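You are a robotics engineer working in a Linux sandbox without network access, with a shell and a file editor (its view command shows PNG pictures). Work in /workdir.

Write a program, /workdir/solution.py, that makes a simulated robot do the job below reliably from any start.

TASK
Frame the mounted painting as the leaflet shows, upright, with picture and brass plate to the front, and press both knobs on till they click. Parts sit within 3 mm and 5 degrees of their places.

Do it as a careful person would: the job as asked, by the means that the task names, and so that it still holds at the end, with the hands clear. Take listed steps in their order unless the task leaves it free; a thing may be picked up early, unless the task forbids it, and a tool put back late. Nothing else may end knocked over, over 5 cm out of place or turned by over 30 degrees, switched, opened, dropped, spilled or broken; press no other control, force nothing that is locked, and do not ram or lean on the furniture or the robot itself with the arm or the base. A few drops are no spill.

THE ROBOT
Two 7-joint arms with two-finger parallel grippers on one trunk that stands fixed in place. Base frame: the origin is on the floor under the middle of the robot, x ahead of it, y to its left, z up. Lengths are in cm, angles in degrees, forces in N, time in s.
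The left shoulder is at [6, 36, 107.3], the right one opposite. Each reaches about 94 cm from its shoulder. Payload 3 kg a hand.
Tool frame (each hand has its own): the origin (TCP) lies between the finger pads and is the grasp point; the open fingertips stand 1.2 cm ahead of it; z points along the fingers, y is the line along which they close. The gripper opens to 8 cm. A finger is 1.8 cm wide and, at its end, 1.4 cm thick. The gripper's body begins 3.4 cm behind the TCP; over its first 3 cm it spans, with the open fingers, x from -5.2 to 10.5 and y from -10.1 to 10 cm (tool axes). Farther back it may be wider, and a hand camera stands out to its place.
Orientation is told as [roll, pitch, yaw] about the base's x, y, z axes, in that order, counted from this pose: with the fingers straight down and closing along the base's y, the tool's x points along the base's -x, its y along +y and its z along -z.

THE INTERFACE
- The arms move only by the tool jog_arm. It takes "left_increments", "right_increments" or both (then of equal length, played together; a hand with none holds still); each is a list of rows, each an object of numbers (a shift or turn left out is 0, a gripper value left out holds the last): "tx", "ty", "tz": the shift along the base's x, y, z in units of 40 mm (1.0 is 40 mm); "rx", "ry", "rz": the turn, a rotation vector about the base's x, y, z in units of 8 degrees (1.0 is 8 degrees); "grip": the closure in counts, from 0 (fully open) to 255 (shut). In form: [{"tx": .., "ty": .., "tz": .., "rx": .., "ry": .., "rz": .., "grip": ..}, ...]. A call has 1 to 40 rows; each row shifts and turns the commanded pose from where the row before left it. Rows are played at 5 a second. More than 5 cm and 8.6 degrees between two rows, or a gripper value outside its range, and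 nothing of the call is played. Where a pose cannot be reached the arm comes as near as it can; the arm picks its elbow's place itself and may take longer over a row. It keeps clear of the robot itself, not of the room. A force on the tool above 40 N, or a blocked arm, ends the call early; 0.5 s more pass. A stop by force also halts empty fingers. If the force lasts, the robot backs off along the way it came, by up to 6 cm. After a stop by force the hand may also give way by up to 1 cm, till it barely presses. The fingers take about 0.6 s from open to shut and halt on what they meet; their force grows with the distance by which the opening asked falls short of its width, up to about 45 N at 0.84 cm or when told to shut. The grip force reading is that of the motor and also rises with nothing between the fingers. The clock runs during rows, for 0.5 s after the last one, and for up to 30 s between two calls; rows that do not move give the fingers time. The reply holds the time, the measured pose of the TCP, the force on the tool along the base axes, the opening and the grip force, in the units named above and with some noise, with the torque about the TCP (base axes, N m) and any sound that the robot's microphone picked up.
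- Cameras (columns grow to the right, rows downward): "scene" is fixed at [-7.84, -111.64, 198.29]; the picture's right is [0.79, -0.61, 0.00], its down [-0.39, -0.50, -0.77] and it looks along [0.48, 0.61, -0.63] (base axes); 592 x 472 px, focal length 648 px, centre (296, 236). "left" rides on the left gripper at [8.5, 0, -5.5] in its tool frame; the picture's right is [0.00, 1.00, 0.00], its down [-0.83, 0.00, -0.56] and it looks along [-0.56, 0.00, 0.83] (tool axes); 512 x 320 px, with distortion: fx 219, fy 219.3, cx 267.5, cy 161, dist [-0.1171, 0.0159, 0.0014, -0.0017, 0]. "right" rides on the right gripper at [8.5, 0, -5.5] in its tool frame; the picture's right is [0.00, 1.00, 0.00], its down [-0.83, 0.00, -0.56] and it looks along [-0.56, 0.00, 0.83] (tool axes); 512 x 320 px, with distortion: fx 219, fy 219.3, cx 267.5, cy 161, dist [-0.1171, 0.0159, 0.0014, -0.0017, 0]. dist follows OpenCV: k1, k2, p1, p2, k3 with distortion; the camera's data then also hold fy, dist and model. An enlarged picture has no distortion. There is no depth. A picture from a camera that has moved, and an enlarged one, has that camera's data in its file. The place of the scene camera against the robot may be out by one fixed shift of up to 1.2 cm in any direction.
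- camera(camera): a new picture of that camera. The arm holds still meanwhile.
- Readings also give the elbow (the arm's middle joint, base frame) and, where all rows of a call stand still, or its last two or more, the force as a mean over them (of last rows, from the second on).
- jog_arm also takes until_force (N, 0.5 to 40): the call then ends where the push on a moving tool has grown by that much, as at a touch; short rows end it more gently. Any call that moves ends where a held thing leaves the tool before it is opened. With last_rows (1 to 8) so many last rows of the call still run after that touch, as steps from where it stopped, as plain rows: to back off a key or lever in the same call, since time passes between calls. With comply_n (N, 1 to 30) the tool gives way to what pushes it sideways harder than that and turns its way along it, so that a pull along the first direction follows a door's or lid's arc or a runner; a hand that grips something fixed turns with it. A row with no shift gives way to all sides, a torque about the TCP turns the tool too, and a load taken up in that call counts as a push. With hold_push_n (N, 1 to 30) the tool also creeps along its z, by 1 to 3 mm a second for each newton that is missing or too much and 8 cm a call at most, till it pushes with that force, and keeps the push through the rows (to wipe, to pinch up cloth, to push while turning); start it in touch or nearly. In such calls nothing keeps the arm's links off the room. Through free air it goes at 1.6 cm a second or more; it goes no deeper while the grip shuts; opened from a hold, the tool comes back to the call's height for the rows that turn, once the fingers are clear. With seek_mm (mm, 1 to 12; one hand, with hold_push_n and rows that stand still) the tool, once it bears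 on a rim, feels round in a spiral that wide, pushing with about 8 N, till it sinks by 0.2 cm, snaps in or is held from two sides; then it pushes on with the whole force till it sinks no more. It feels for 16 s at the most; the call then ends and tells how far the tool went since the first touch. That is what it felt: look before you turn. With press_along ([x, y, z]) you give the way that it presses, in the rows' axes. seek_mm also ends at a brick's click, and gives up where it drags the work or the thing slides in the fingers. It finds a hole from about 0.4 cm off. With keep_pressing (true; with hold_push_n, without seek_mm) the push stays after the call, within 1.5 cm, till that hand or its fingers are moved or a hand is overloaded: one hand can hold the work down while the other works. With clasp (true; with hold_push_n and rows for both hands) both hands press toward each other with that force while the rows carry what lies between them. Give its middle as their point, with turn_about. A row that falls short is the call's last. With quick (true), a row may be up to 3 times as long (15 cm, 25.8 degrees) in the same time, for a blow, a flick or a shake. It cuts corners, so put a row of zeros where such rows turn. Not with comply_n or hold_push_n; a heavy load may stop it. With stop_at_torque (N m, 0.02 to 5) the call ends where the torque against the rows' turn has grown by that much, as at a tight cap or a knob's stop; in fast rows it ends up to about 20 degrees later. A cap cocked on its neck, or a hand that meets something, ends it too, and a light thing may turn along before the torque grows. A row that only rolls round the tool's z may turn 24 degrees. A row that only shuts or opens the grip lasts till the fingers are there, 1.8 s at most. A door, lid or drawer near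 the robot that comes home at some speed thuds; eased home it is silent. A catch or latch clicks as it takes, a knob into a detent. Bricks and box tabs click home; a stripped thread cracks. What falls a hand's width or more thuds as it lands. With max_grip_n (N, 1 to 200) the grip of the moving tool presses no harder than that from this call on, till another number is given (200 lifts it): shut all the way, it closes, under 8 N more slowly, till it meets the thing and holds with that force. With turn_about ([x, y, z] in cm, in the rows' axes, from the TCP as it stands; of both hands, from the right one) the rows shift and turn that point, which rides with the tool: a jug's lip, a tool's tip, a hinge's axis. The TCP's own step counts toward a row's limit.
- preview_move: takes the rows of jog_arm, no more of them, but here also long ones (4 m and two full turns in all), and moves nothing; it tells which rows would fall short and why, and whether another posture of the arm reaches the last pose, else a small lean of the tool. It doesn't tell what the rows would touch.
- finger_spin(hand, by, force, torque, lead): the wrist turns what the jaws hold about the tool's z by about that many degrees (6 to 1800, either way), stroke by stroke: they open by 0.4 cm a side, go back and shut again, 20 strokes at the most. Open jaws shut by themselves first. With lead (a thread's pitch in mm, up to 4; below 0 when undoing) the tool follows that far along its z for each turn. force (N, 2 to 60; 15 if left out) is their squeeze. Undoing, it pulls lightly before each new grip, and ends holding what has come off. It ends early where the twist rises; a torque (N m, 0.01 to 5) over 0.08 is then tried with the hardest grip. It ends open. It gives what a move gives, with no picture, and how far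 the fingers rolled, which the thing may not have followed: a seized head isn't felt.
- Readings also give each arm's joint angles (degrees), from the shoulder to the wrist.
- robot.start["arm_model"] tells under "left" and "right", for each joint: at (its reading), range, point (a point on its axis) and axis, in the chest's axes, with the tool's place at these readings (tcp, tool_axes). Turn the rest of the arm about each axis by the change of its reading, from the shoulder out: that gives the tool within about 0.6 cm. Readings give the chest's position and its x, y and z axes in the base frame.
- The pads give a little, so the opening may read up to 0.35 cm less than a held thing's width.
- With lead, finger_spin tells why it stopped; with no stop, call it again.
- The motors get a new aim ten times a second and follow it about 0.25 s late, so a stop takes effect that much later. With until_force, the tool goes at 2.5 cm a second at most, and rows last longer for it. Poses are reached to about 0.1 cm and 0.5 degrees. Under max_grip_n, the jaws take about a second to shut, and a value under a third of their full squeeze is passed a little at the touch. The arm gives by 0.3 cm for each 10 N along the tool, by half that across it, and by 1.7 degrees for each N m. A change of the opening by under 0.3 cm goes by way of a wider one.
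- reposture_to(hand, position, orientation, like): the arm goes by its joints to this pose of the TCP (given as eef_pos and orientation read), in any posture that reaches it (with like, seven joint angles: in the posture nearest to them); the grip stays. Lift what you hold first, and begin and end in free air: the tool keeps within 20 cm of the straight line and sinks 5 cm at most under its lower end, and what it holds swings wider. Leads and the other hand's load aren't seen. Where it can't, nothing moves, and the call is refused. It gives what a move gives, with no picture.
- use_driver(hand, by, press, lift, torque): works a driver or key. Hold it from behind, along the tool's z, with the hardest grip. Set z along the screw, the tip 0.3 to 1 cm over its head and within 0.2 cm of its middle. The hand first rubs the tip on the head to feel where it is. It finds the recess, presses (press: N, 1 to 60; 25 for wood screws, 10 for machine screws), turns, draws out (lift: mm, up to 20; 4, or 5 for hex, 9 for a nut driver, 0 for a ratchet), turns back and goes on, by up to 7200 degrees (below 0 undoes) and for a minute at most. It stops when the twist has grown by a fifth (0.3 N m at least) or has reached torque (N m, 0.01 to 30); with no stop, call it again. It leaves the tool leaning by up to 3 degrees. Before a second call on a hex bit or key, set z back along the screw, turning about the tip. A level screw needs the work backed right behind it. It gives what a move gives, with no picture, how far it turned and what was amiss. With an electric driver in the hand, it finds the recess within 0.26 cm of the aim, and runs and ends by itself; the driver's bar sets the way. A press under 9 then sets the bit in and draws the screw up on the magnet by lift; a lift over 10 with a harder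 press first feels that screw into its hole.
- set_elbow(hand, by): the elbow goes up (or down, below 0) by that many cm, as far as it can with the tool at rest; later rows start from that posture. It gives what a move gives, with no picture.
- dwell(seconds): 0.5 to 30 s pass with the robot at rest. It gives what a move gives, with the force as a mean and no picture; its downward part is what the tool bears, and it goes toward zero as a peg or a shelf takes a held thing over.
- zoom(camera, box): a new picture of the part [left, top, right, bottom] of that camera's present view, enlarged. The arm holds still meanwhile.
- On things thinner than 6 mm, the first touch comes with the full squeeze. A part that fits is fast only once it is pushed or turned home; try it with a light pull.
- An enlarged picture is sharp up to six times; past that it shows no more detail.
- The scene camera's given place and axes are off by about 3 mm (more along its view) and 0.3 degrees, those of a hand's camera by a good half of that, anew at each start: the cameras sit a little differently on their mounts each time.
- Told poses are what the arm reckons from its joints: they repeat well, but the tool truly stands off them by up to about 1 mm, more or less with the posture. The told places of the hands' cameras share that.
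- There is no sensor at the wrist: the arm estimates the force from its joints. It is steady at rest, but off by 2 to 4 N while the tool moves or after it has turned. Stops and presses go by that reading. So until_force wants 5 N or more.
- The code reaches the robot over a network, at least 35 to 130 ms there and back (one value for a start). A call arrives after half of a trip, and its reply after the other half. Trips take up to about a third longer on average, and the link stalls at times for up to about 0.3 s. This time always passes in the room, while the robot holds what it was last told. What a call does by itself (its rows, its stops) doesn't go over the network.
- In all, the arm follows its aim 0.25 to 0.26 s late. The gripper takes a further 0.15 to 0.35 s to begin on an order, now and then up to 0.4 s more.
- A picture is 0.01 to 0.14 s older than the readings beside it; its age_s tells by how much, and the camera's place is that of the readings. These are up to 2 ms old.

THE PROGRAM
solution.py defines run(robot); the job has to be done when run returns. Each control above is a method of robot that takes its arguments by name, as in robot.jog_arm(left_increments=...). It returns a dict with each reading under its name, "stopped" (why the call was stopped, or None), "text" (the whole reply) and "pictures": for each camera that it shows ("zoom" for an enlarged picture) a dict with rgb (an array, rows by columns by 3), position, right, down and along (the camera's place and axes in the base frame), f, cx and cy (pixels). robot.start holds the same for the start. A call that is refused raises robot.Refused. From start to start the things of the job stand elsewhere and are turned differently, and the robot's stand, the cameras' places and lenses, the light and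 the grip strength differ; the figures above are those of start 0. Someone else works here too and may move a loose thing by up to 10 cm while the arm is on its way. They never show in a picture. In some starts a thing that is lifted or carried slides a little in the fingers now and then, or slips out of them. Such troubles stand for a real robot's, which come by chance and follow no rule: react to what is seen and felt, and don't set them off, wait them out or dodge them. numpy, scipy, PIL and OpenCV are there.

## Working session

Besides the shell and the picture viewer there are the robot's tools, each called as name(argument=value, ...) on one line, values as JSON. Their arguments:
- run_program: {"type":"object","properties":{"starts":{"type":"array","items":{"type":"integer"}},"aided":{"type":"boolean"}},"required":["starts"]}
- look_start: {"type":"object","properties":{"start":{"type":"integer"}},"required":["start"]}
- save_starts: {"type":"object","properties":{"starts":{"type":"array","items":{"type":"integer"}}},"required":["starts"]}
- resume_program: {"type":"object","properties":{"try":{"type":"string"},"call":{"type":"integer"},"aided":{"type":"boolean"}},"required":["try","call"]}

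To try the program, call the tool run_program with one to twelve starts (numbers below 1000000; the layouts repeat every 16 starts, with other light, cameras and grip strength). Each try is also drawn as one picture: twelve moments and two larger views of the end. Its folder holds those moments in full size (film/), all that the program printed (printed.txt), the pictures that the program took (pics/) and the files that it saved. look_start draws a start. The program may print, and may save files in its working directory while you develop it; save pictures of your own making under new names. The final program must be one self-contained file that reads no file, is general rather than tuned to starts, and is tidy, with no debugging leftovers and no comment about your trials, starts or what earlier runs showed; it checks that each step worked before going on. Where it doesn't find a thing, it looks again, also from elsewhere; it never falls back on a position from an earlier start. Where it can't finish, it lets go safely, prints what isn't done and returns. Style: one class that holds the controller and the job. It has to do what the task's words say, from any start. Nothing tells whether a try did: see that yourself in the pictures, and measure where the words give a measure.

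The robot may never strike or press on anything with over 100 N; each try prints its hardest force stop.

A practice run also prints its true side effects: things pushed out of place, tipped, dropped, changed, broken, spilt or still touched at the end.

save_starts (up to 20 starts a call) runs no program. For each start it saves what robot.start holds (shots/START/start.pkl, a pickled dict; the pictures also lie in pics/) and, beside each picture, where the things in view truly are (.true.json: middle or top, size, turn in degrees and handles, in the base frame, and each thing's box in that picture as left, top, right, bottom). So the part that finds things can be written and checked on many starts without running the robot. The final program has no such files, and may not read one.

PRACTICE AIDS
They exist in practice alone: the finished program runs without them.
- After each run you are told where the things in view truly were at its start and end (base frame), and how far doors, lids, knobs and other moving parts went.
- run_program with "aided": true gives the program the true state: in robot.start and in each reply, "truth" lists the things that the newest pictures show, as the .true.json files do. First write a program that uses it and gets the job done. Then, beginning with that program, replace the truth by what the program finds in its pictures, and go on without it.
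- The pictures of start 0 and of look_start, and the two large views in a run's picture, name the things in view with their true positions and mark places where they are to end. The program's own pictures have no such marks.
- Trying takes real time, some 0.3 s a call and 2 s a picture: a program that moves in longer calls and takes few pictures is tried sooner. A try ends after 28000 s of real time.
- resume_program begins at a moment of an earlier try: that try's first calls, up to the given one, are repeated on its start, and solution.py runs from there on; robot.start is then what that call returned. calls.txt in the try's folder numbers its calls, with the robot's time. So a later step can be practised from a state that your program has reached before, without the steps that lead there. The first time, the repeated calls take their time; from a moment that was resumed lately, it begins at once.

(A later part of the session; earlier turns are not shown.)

```bash
cd /workdir/dev && wc -l geo.py ctl.py dbg.py && cat geo.py
```

```text
   588 geo.py
  1234 ctl.py
   114 dbg.py
  1936 total
"""Frames a painting with two arms: plinth, posts, four sheets, rail and knobs."""
import itertools
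import re
from types import SimpleNamespace

import cv2
import numpy as np
from scipy.spatial.transform import Rotation

# Lengths are in cm and angles in degrees. A pose is a 4 x 4 matrix; a box is a
# pair (pose of its middle, half sizes).
HANDS = ("left", "right")
OTHER = {"left": "right", "right": "left"}
SIDE = {"left": 1, "right": -1}
X, Y, Z = np.eye(3)


def shift(x=0.0, y=0.0, z=0.0):
    pose = np.eye(4)
    pose[:3, 3] = x if np.ndim(x) else (x, y, z)
    return pose


def turn(axis, degrees):
    pose = np.eye(4)
    pose[:3, :3] = Rotation.from_rotvec(np.asarray(axis) * degrees, degrees=True).as_matrix()
    return pose


def placed(x, y, z, yaw=0.0):
    return shift(x, y, z) @ turn(Z, yaw)


def inverse(pose):
    back = np.eye(4)
    back[:3, :3] = pose[:3, :3].T
    back[:3, 3] = -pose[:3, :3].T @ pose[:3, 3]
    return back


def squared(pose):
    """The pose with the rounding errors taken out of its axes."""
    exact = shift(pose[:3, 3])
    left, _, right = np.linalg.svd(pose[:3, :3])
    exact[:3, :3] = left @ right
    return exact


def apply(pose, points):
    return np.asarray(points, float) @ pose[:3, :3].T + pose[:3, 3]


def unit(v):
    return v / np.maximum(np.linalg.norm(v, axis=-1, keepdims=True), 1e-9)


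def difference(a, b):
    """Shift and turn (rotation vector, base axes) that lead from pose a to pose b."""
    spin = Rotation.from_matrix(b[:3, :3] @ a[:3, :3].T).as_rotvec(degrees=True)
    return b[:3, 3] - a[:3, 3], spin


def distance(a, b):
    return tuple(float(np.linalg.norm(d)) for d in difference(a, b))


def between(a, b, share):
    step, spin = difference(a, b)
    pose = turn(spin, share) @ a
    pose[:3, 3] = a[:3, 3] + step * share
    return pose


def yaw_of(pose):
    return float(np.degrees(np.arctan2(pose[1, 0], pose[0, 0])))


def box(low, high):
    low, high = np.array(low, float), np.array(high, float)
    return shift((low + high) / 2), np.abs(high - low) / 2


def moved(pose, boxes):
    return [(pose @ middle, half) for middle, half in boxes]


def stacked(boxes):
    return np.array([b[0] for b in boxes]), np.array([b[1] for b in boxes])


def gaps(poses_a, halves_a, poses_b, halves_b):
    """For pairs of boxes, a lower bound of their distance (below 0: they overlap)."""
    ra, rb = poses_a[:, :3, :3], poses_b[:, :3, :3]
    r = np.einsum("nki,nkj->nij", ra, rb)
    t = np.einsum("nki,nk->ni", ra, poses_b[:, :3, 3] - poses_a[:, :3, 3])
    size = np.abs(r)
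    out_a = np.abs(t) - halves_a - np.einsum("nij,nj->ni", size, halves_b)
    out_b = np.abs(np.einsum("nij,ni->nj", r, t)) - halves_b - np.einsum("nij,ni->nj", size, halves_a)
    gap = np.maximum(out_a.max(1), out_b.max(1))
    for out in (out_a, out_b):
        gap = np.where(gap > 0, np.maximum(gap, np.linalg.norm(np.maximum(out, 0), axis=1)), gap)
    for i, j in itertools.product(range(3), repeat=2):
        i1, i2, j1, j2 = (i + 1) % 3, (i + 2) % 3, (j + 1) % 3, (j + 2) % 3
        length = np.sqrt(np.maximum(1 - r[:, i, j] ** 2, 1e-9))
        apart = (np.abs(t[:, i2] * r[:, i1, j] - t[:, i1] * r[:, i2, j])
                 - halves_a[:, i1] * size[:, i2, j] - halves_a[:, i2] * size[:, i1, j]
                 - halves_b[:, j1] * size[:, i, j2] - halves_b[:, j2] * size[:, i, j1])
        gap = np.where(length > 0.05, np.maximum(gap, apart / length), gap)
    return gap


def clearance(poses, halves, obstacles, far=8.0):
    """Least gap to the obstacles for each of N sets of boxes (poses: N x B x 4 x 4)."""
    least = np.full(len(poses), far)
    if obstacles:
        others, other_halves = stacked(obstacles)
        local = np.einsum("oki,nbok->nboi", others[:, :3, :3], poses[:, :, None, :3, 3] - others[:, :3, 3])
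        outside = np.linalg.norm(np.maximum(np.abs(local) - other_halves, 0), axis=-1)
        n, b, o = np.nonzero(outside - np.linalg.norm(halves, axis=1)[:, None] < far)
        if len(n):
            np.minimum.at(least, n, gaps(poses[n, b], halves[b], others[o], other_halves[o]))
    return least


def box_clearance(frames, boxes, obstacles):
    """Least gap to the obstacles of a rigid set of boxes at each of the frames."""
    middles, halves = stacked(boxes)
    return clearance(np.array(frames)[:, None] @ middles, halves, obstacles)


# ---------------------------------------------------------------- the robot

DOWN = turn(Y, 180)
CAMERA = shift(8.5, 0, -5.5) @ turn(Y, -34.1) @ turn(Z, 90)
PALM = [box((-2.8, -10.5, -6.0), (2.8, 10.5, -3.2)), box((-3.5, -10.6, -10.5), (3.5, 10.6, -6.0)),
        box((7.0, -2.0, -8.8), (11.3, 2.0, -4.2)), box((3, -1, -10.5), (8, 1, -6)),
        box((-5.6, -2.6, -9.0), (-2, 2.6, -4.1)), box((-5, -5, -16), (5, 5, -10.5))]
PEDESTAL = box((-40, -60, 0), (24, 60, 76))
SHOULDER = {hand: box((-8, 24 * SIDE[hand], 70), (17, 48 * SIDE[hand], 116)) for hand in HANDS}
ARM_LENGTH, WRIST_OFFSET, FLANGE = 71.7, 8.8, 20.7
EASY_POSTURE = np.array([15.0, 10, 5, 110, 0, 70, -45])


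def finger_boxes(opening):
    half = opening / 2
    return [box((-0.95, side * a, low), (0.95, side * b, high)) for side in (1, -1)
            for a, b, low, high in ((half, half + 1.45, -0.9, 1.2), (half + 0.3, half + 2.7, -3.4, -0.9))]


def tool_pose(position, orientation):
    pose = shift(np.array(position))
    pose[:3, :3] = Rotation.from_euler("xyz", orientation, degrees=True).as_matrix() @ DOWN[:3, :3]
    return pose


def arm_chain(reading, hand):
    """The arm's joint axes and link boxes in the base frame, at the model's joint angles."""
    model = reading["arm_model"][hand]
    chest = shift(np.array(reading["chest position"]))
    chest[:3, :3] = np.array(reading["chest axes"]).T
    points, axes = apply(chest, model["point"]), unit(np.array(model["axis"]) @ chest[:3, :3].T)
    tool = shift(np.array(model["tcp"]))
    tool[:3, :3] = Rotation.from_matrix(np.array(model["tool_axes"]).T).as_matrix()
    tool = chest @ tool

    def frame(origin, z, y):
        pose = shift(origin)
        y = unit(y - z * (y @ z))
        pose[:3, :3] = np.c_[np.cross(y, z), y, z]
        return pose

    reach = tool[:3, 2]
    upper = frame(points[1], unit(points[3] - points[1]), axes[3])
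    fore = frame(points[4], axes[4] * np.sign(axes[4] @ (points[3] - points[4])), axes[5])
    wrist = frame(points[4], reach, np.cross(reach, tool[:3, 3] - points[4]))
    links = [(2, upper, box((-7, -10, 20), (7, 10, 39))),
             (4, fore, box((-6, -6, 16), (6, 6, 42))),
             (4, fore, box((-5.5, -6.5, -5.5), (5.5, 13.5, 18))),
             (5, wrist, box((-5.5, -5.5, -5.5), (13.8, 5.5, 6))),
             (6, tool @ turn(Z, 45), box((-3.3, -9.3, -16), (3.3, 0, -10.7)))]
    return SimpleNamespace(at=np.array(model["at"]), limits=np.array(model["range"]), points=points, axes=axes,
                           tool=tool, links=[(j, pose @ b[0], b[1]) for j, pose, b in links])


def forward(chain, angles):
    """For N postures: how each of the seven links has moved (N x 7 x 4 x 4)."""
    change = np.radians(np.atleast_2d(angles) - chain.at)
    skew = np.cross(np.eye(3)[None], chain.axes[:, None])
    spins = np.eye(3) + np.sin(change)[..., None, None] * skew + (1 - np.cos(change))[..., None, None] * (skew @ skew)
    frames = np.zeros(change.shape + (4, 4))
    frames[..., :3, :3], frames[..., 3, 3] = spins, 1
    frames[..., :3, 3] = chain.points - (spins @ chain.points[..., None])[..., 0]
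    for j in range(1, 7):
        frames[:, j] = frames[:, j - 1] @ frames[:, j]
    return frames


def arm_boxes(chain, angles, carried):
    """For N postures: the poses and half sizes of the arm's boxes and of those that the tool carries."""
    frames = forward(chain, angles)
    links = chain.links + [(6, chain.tool @ middle, half) for middle, half in carried]
    return (frames[:, [link[0] for link in links]] @ np.array([link[1] for link in links]),
            np.array([link[2] for link in links]))


def solve_postures(chain, poses, seeds, rounds=45, relax=0.25):
    """Joint angles that put the tool at each pose, and whether each was reached."""
    angles = np.array(seeds, float)
    low, high = chain.limits[:, 0] + 9, chain.limits[:, 1] - 9
    low[3] = 38
    middle, span = (low + high) / 2, (high - low) / 2
    for left in range(rounds, -1, -1):
        frames = forward(chain, angles)
        tool = frames[:, 6] @ chain.tool
        spin = Rotation.from_matrix(poses[:, :3, :3] @ tool[:, :3, :3].transpose(0, 2, 1)).as_rotvec()
        error = np.c_[(poses[:, :3, 3] - tool[:, :3, 3]) / 40, spin]
        size = np.linalg.norm(error, axis=1, keepdims=True)
        if left == 0:
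            return angles, size[:, 0] < 0.003
        axes = (frames[..., :3, :3] @ chain.axes[..., None])[..., 0]
        points = (frames[..., :3, :3] @ chain.points[..., None])[..., 0] + frames[..., :3, 3]
        jacobian = np.concatenate([np.cross(axes, tool[:, None, :3, 3] - points) / 40, axes], axis=2)
        normal = jacobian.transpose(0, 2, 1) @ jacobian + (1e-4 + 0.02 * size[..., None]) * np.eye(6)
        pull = -((angles - middle) / span) ** 7 - np.radians(angles - EASY_POSTURE) * [0.2, 0, 0.4, 0, 0, 0, 0]
        pull *= relax if left > 6 else 0
        rest = error * np.minimum(1, 0.4 / np.maximum(size, 1e-9)) - (pull[:, None] @ jacobian)[:, 0]
        step = pull + (jacobian @ np.linalg.solve(normal, rest[..., None]))[..., 0]
        angles = np.clip(angles + np.degrees(step), low, high)


def posture_cost(chain, angles):
    """How near to the joints' ends, how stretched and how twisted the postures are."""
    room = np.minimum(angles - chain.limits[:, 0], chain.limits[:, 1] - angles)
    room[..., 3] = np.minimum(room[..., 3], angles[..., 3] - 30)
    twist = ((angles - EASY_POSTURE) / [120, 400, 90, 400, 130, 400, 400]) ** 2
    return (np.maximum(1 - room / 40, 0) ** 2).sum(-1) * 3 + twist.sum(-1)


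# ---------------------------------------------------------------- the parts

def box_edges(middle, half, sharp=True):
    """Rows of: both ends of an edge, the normals of its two faces, and 1 if it shows as a crease."""
    rows = []
    for axis, a, b in itertools.product(range(3), (-1, 1), (-1, 1)):
        along, first, second = np.roll(middle[:3, :3].T, -axis, 0)
        sizes = np.roll(half, -axis)
        centre = middle[:3, 3] + a * sizes[1] * first + b * sizes[2] * second
        rows.append(np.r_[centre - sizes[0] * along, centre + sizes[0] * along, a * first, b * second, sharp])
    return rows


def rim_edges(corners, normal):
    return [np.r_[a, b, normal, normal, 1] for a, b in zip(corners, np.roll(corners, -1, 0))]


def circle(radius, y, z, count=20):
    angle = np.linspace(0, 2 * np.pi, count, endpoint=False)
    return np.c_[radius * np.cos(angle), y + radius * np.sin(angle), np.full(count, z)]


def turned_edges(profile, creases=()):
    """Edges of a body turned about z from (radius, z) pairs; but for the creases they show only on its outline."""
    rings = np.array([circle(radius, 0, z) for radius, z in profile])
    ahead = np.roll(rings, -1, 1)
    normals = unit(np.cross(ahead[:-1] + ahead[1:] - rings[:-1] - rings[1:], rings[1:] - rings[:-1]))
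    rows = []
    for i, k in itertools.product(range(len(profile) - 1), range(rings.shape[1])):
        rows.append(np.r_[rings[i, k], rings[i + 1, k], normals[i, k], normals[i, k - 1], 0])
        if i:
            rows.append(np.r_[rings[i, k], ahead[i, k], normals[i, k], normals[i - 1, k], i in creases])
    return rows


def rectangle(half_x, half_y, y, z):
    return np.array([(-half_x, y - half_y, z), (half_x, y - half_y, z), (half_x, y + half_y, z), (-half_x, y + half_y, z)])


# A part's axes are those it has in the finished frame: x to the back, z up. A post's
# grooves face its +y. The plinth's origin is on its top, every other part's at its foot.
SOCKET_Y, PLINTH_HEIGHT = 6.9, 2.4
POST_HEIGHT, TENON, DOWEL = 18.0, 1.8, 2.2
SHEET_WIDTH, SHEET_HEIGHT, SLOT_FLOOR = 12.7, 17.8, 0.6
RAIL_HEIGHT, KNOB_HEIGHT = 1.4, 2.2
GROOVE_X = {"board": 0.99, "painting": 0.33, "mount": -0.33, "pane": -0.99}


def make_shapes():
    def shape(boxes, edges):
        return SimpleNamespace(boxes=boxes, edges=np.array(edges))

    plinth = box((-4, -10.5, -PLINTH_HEIGHT), (4, 10.5, 0))
    sockets = [e for y in (SOCKET_Y, -SOCKET_Y) for e in rim_edges(rectangle(1.14, 0.74, y, 0), Z)]
    post = box((-1.6, -1.1, 0), (1.6, 1.1, POST_HEIGHT))
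    tenon = box((-1.1, -0.7, -TENON), (1.1, 0.7, 0))
    tip = POST_HEIGHT + DOWEL
    dowel = turned_edges([(0.4, POST_HEIGHT), (0.4, tip - 0.25), (0.28, tip), (0.01, tip)])
    unbroken = [e for e in box_edges(*post) if not (e[1] > 0 and e[4] > 0 and e[2] == e[5])]
    rail = box((-1.8, -8.8, 0), (1.8, 8.8, RAIL_HEIGHT))
    holes = [e for y in (SOCKET_Y, -SOCKET_Y) for e in rim_edges(circle(0.5, y, RAIL_HEIGHT, 12), Z)]
    knob = [(0.01, 0), (0.94, 0), (0.94, 0.95), (1.05, 1.35), (1.05, 1.78), (0.81, 2.04), (0.42, 2.22), (0.01, 2.28)]
    block = box((-3, -4, 0), (3, 4, 2.6))
    page = box((-0.1, -21, 0), (0.1, 21, 30.5))
    leaflet = moved(turn(Y, 30), [page, box((0.3, -21, 0), (24, 21, 30))])
    shapes = {
        "plinth": shape([plinth], box_edges(*plinth) + sockets),
        "post": shape([post, tenon, box((-0.3, -0.3, POST_HEIGHT), (0.3, 0.3, tip))],
                      unbroken + [e for e in box_edges(*tenon) if min(e[2], e[5]) < -1] + dowel),
        "rail": shape([rail], box_edges(*rail) + holes),
        "knob": shape([box((-1.0, -1.0, 0), (1.0, 1.0, KNOB_HEIGHT))], turned_edges(knob, (1, 4))),
        "block": shape([block], box_edges(*block)),
        "leaflet": shape(leaflet, box_edges(*leaflet[0], sharp=False)),
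    }
    for name in GROOVE_X:
        half = 0.15 if name == "board" else 0.1
        sheet = box((-half, -SHEET_WIDTH / 2, 0), (half, SHEET_WIDTH / 2, SHEET_HEIGHT))
        shapes[name] = shape([sheet], box_edges(*sheet, sharp=False))
    return shapes


SHAPES = make_shapes()


def resting_poses(kind):
    """The ways in which a part can rest on the table, each with the size of its footprint."""
    if kind == "leaflet":
        return [(shift(-4), np.array([8, 42.0]))]
    turns = [np.eye(4)]
    if kind in ("rail", "knob"):
        turns = [turn(Y, angle) for angle in ((0, 90) if kind == "rail" else (0, 85, 180))]
    if kind == "post":
        turns = [turn(Y, end) @ turn(Z, face) for end in (90, -90) for face in (0, 90)]
    middle, half = SHAPES[kind].boxes[0]
    sizes = [2 * np.abs(spin[:3, :3]) @ half for spin in turns]
    if kind == "knob":
        sizes = [np.array([1.5, 1.5, height]) for height in (KNOB_HEIGHT, 2.0, KNOB_HEIGHT)]
    return [(shift(0, 0, size[2] / 2) @ spin @ inverse(middle), size[:2]) for spin, size in zip(turns, sizes)]


def new_part(kind, pose):
    return SimpleNamespace(kind=kind, pose=pose, holder=None, in_hand=None, width=None, seat=None, home=False, block=None)


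def boxes_of(parts):
    return [b for part in parts for b in moved(part.pose, SHAPES[part.kind].boxes)]


def corners_of(boxes):
    signs = np.array(list(itertools.product((-1, 1), repeat=3)))
    return np.concatenate([apply(middle, signs * half) for middle, half in boxes])


def middle_of(part):
    return (part.pose @ SHAPES[part.kind].boxes[0][0])[:3, 3]


# ---------------------------------------------------------------- seeing

CELL = 0.25


def project(view, points):
    local = (points - view.pose[:3, 3]) @ view.pose[:3, :3]
    return local[..., :2] / np.maximum(local[..., 2:], 0.1) * view.focal + view.centre


def in_picture(view, pixels, border=0):
    return ((pixels > border) & (pixels < np.array(view.rgb.shape[1::-1]) - 1 - border)).all(-1)


def sample(image, pixels):
    flat = pixels.reshape(-1, pixels.shape[-2], 2).astype(np.float32)
    values = cv2.remap(image, flat, None, cv2.INTER_LINEAR, borderMode=cv2.BORDER_REPLICATE)
    return values.reshape(pixels.shape[:-1] + image.shape[2:])


def hidden(eye, points, boxes, grow=0.0):
    """Which of the points lie behind one of the boxes as seen from the eye."""
    if not boxes or not len(points):
        return np.zeros(len(points), bool)
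    poses, halves = stacked(boxes)
    halves = (halves + grow)[:, None]
    start = np.einsum("bki,bk->bi", poses[:, :3, :3], eye - poses[:, :3, 3])[:, None]
    ray = (points - eye) @ poses[:, :3, :3]
    ray[np.abs(ray) < 1e-9] = 1e-9
    a, b = (-halves - start) / ray, (halves - start) / ray
    enter, leave = np.minimum(a, b).max(-1), np.maximum(a, b).min(-1)
    return ((enter < leave) & (enter > 0) & (enter < 1)).any(0)


def edge_points(view, group, others, spacing=7.0):
    """Points on the visible edges of a group of parts, with the edges' directions and numbers."""
    eye = view.pose[:3, 3]
    ends, seen = [], []
    for part in group:
        edges = SHAPES[part.kind].edges
        sight = unit(apply(inverse(part.pose), eye) - (edges[:, :3] + edges[:, 3:6]) / 2)
        first, second = (sight * edges[:, 6:9]).sum(1), (sight * edges[:, 9:12]).sum(1)
        seen.append((first * second <= 0) | ((edges[:, 12] > 0) & (np.minimum(first, second) > 0.12)))
        ends.append(apply(part.pose, edges[:, :6].reshape(-1, 2, 3)))
    ends = np.concatenate(ends)[np.concatenate(seen)]
    length = np.linalg.norm(np.diff(project(view, ends), axis=1)[:, 0], axis=1)
    counts = np.where(length > 1.5, np.clip(length / spacing, 1, 120), 0).astype(int)
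    number = np.repeat(np.arange(len(ends)), counts)
    share = (np.arange(len(number)) - (np.cumsum(counts) - counts)[number] + 0.5) / counts[number]
    along = (ends[:, 1] - ends[:, 0])[number]
    points = ends[number, 0] + share[:, None] * along
    keep = in_picture(view, project(view, points), 4) & ((points - eye) @ view.pose[:3, 2] > 3)
    solid = [p for p in group + others if p.kind != "pane"]
    keep[keep] = ~(hidden(eye, points[keep], boxes_of([p for p in solid if p.kind != "knob"]), -0.04)
                   | hidden(eye, points[keep], view.robot, 0.15))
    return points[keep], unit(along[keep]), number[keep]


def edge_normals(view, points, directions):
    pixels = project(view, points)
    tangent = unit(project(view, points + 0.01 * directions) - pixels + 1e-9)
    return pixels, tangent[..., ::-1] * [-1, 1]


def edge_offsets(view, pixels, normals, number, reach):
    """How far along its normal the likeliest picture edge lies from each pixel, and its strength."""
    steps = np.arange(-reach - 2, reach + 2.1, 0.5)
    line = pixels[:, None] + steps[:, None] * normals[:, None]
    beside = 2 * (normals[:, ::-1] * [-1, 1])[:, None]
    profile = sum(sample(view.lab, line + k * beside) for k in (-1, 0, 1)) / 3
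    slope = np.linalg.norm(profile[:, 2:] - profile[:, :-2], axis=-1)
    same = (number[1:] == number[:-1])[:, None]
    pooled = slope.copy()
    pooled[1:] += 0.5 * np.where(same, slope[:-1], slope[1:])
    pooled[:-1] += 0.5 * np.where(same, slope[1:], slope[:-1])
    pooled[[0, -1]] += 0.5 * slope[[0, -1]]
    before, here, after = pooled[:, :-2] / 2, pooled[:, 1:-1] / 2, pooled[:, 2:] / 2
    steps = steps[2:-2]
    merit = np.where((here > before) & (here >= after), here / (here + 3), 0) * np.exp(-0.7 * (steps / reach) ** 2)
    rows, best = np.arange(len(merit)), merit.argmax(1)
    before, here, after = before[rows, best], here[rows, best], after[rows, best]
    offsets = steps[best] + 0.25 * np.clip((after - before) / np.maximum(2 * here - before - after, 1e-6), -1, 1)
    return offsets, np.where(merit[rows, best] > 0, here, 0)


def edge_field(view, blur):
    """The picture's edges as a blurred field of doubled gradient angles."""
    dx, dy = (cv2.Sobel(view.lab, cv2.CV_32F, k, 1 - k) / 8 for k in (1, 0))
    xx, yy, xy = (dx * dx).sum(-1), (dy * dy).sum(-1), (dx * dy).sum(-1)
    return cv2.GaussianBlur(np.dstack([xx - yy, 2 * xy]) / (xx + yy + 2.5)[..., None], (0, 0), blur)


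def move_group(group, motion):
    for part in group:
        part.pose = squared(motion @ part.pose)


def edge_weights(number):
    """Weights for the points of numbered edges, so that the long edges don't outvote the short ones."""
    return np.maximum(1, np.bincount(number)[number] / 5) ** -0.6


def likely_motions(views, group, others, motions, grain, count=1):
    """Some of the motions, well apart, that lay the group's edges best on the pictures' edges."""
    scores = np.zeros(len(motions))
    for view in views:
        points, directions, number = edge_points(view, group, others, 10.0)
        if len(points) < 5:
            continue
        field = edge_field(view, max(1.0, grain * view.focal / np.median(np.linalg.norm(points - view.pose[:3, 3], axis=1))))
        spins = motions[:, :3, :3].transpose(0, 2, 1)
        pixels, normals = edge_normals(view, points @ spins + motions[:, None, :3, 3], directions @ spins)
        doubled = np.stack([normals[..., 0] ** 2 - normals[..., 1] ** 2, 2 * normals[..., 0] * normals[..., 1]], -1)
        scores += ((sample(field, pixels) * doubled).sum(-1) * in_picture(view, pixels)) @ edge_weights(number)
    corners = corners_of(boxes_of(group)[:1]) @ motions[:, :3, :3].transpose(0, 2, 1) + motions[:, None, :3, 3]
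    best = []
    for _ in range(count):
        best.append(scores.argmax())
        scores[np.linalg.norm(corners - corners[best[-1]], axis=-1).max(1) < 0.55] = -np.inf
    return list(motions[best])


def plane_motions(frame, reach, step, swing, swing_step):
    """Shifts along a frame's x and y with turns about its z, as motions in the base frame."""
    offsets = np.arange(-reach, reach + 1e-6, step)
    shifts = np.array([shift(x, y) for x in offsets for y in offsets])
    turns = np.array([turn(Z, a) for a in np.arange(-swing, swing + 1e-6, swing_step)])
    return frame @ (shifts[:, None] @ turns).reshape(-1, 4, 4) @ inverse(frame)


def small_motion(vector):
    return shift(vector[:3]) @ turn(vector[3:6], np.degrees(1))


def fit(views, bodies, others, camera_slack=(0.0, 0.0, 0.0), reaches=(9, 6, 4, 3, 2.5, 2.5)):
    """Lays the edges of rigid groups of parts on the pictures' edges by least squares.

    A body is (group, frame, slack): how far the group may shift along and turn about the
    frame's axes. camera_slack tells how far each camera may shift, turn and change its focal
    length. Returns, for each body, the share of its edge points that lie on an edge and their
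    number, and each camera's change.
    """
    cameras = sorted({view.camera for view in views})
    slack = [np.r_[body[2][:3], np.radians(body[2][3:])] for body in bodies]
    slack += [np.r_[[camera_slack[0]] * 3, [np.radians(camera_slack[1])] * 3, camera_slack[2]]] * len(cameras)
    stiffness = 1 / np.maximum(np.concatenate(slack), 1e-6) ** 2
    total = np.zeros(len(stiffness))
    everything = [part for body in bodies for part in body[0]] + others
    for reach in reaches:
        rows, misses, weights, tallies = [], [], [], np.zeros((len(bodies), 3))
        for view, (b, (group, frame, _)) in itertools.product(views, enumerate(bodies)):
            rest = [part for part in everything if not any(part is member for member in group)]
            points, directions, number = edge_points(view, group, rest)
            if len(points) < 2:
                continue
            pixels, normals = edge_normals(view, points, directions)
            offsets, strength = edge_offsets(view, pixels, normals, number, reach)
            local = apply(inverse(view.pose), points)
            scale = view.focal / local[:, 2:]
            outward = ((pixels - view.centre) * normals).sum(1, keepdims=True)
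            slope = np.c_[normals * scale, -outward / local[:, 2:]]
            in_frame = slope @ view.pose[:3, :3].T @ frame[:3, :3]
            row = np.zeros((len(points), len(total)))
            row[:, 6 * b:6 * b + 6] = np.c_[in_frame, np.cross(apply(inverse(frame), points), in_frame)]
            first = 6 * len(bodies) + 7 * cameras.index(view.camera)
            row[:, first:first + 7] = np.c_[-slope, -np.cross(local, slope), outward]
            variance = (0.3 ** 2 + (0.02 * scale[:, 0]) ** 2) * np.maximum(1, np.bincount(number)[number] / 5)
            rows.append(row)
            misses.append(offsets)
            weights.append(np.clip(strength - 0.7, 0, 2.5) / 2.5 / variance)
            on_edge = (strength > 1.0) & (np.abs(offsets) < np.maximum(1.5, 0.04 * scale[:, 0]))
            tallies[b] += edge_weights(number) @ on_edge, edge_weights(number).sum(), len(points)
        if not rows:
            break
        rows, misses, weights = np.concatenate(rows), np.concatenate(misses), np.concatenate(weights)
        step = np.zeros(len(total))
        for width in (1.0, 0.5, 0.35, 0.3):
            weight = weights / (1 + ((misses - rows @ step) / (width * reach)) ** 2) ** 2
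            step = np.linalg.solve(rows.T @ (rows * weight[:, None]) + np.diag(stiffness),
                                   rows.T @ (misses * weight) - stiffness * total)
        total += step
        for b, (group, frame, _) in enumerate(bodies):
            move_group(group, frame @ small_motion(step[6 * b:6 * b + 6]) @ inverse(frame))
        for view in views:
            change = step[6 * len(bodies) + 7 * cameras.index(view.camera):][:7]
            view.pose, view.focal = view.pose @ small_motion(change), view.focal * (1 + change[6])
    matches = [(found / max(weight, 1), int(count)) for found, weight, count in tallies]
    return matches, dict(zip(cameras, total[6 * len(bodies):].reshape(-1, 7)))


def make_view(camera, picture, robot_boxes, error=np.eye(4), focal_scale=1.0):
    pose = shift(np.array(picture["position"]))
    pose[:3, :3] = Rotation.from_matrix(np.c_[picture["right"], picture["down"], picture["along"]]).as_matrix()
    view = SimpleNamespace(camera=camera, rgb=np.asarray(picture["rgb"]), pose=pose @ error, robot=robot_boxes,
                           focal=picture["f"] * focal_scale, centre=np.array([picture["cx"], picture["cy"]]) - 0.5)
    return develop(view)


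def develop(view):
    smooth = cv2.GaussianBlur(view.rgb.astype(np.float32) / 255, (0, 0), 0.8)
    view.lab = cv2.cvtColor(smooth, cv2.COLOR_RGB2Lab) * np.float32([0.8, 1, 1])
    view.tint = np.log((smooth[..., 1:2] + 0.04) / (smooth[..., ::2] + 0.04))
    return view


def look_up(view, image, points):
    """The image's values where the points show, and which of the points are in the picture."""
    pixels = project(view, points)
    column, row = (np.clip(pixels[..., k].round(), 0, image.shape[1 - k] - 1).astype(int) for k in (0, 1))
    return image[row, column], in_picture(view, pixels) & ((points - view.pose[:3, 3]) @ view.pose[:3, 2] > 1)


def lattice(middle, half, step):
    """Evenly spread points in a box."""
    axes = [np.linspace(-h, h, 2 * int(h / step) + 1) if h >= step else [0.0] for h in half]
    return apply(middle, np.stack(np.meshgrid(*axes, indexing="ij"), -1))


def footprint(plan, covered, size, yaws, ring=1.0):
    """How well, and where, a rectangle best fits a covered patch of a plan of the table."""
    centre, found = plan[len(plan) // 2, plan.shape[1] // 2], []
    inner, outer = (tuple(2 * int(s / CELL / 2) + 1 for s in size[::-1] + grow) for grow in (-0.2, 2 * ring + 0.5))
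    share = np.prod(inner) / np.prod(outer)
    reach = np.linalg.norm(plan[0, 0] - centre)
    square = lattice(np.eye(4), (reach, reach, 0), CELL)[:, :, 0, :2].astype(np.float32)
    for yaw in yaws:
        spots = square @ turn(Z, yaw)[:2, :2].T.astype(np.float32) + np.float32(centre[:2])
        turned = sample(covered, (spots - np.float32(plan[0, 0, :2]))[..., ::-1] / CELL)
        inside = cv2.blur(turned, inner)
        score = 3 * inside - 2 - (cv2.blur(turned, outer) - share * inside) / (1 - share)
        best = np.unravel_index(score.argmax(), score.shape)
        found.append((float(score[best]), placed(*spots[best], 0, yaw)))
    return max(found, key=lambda entry: entry[0])
```

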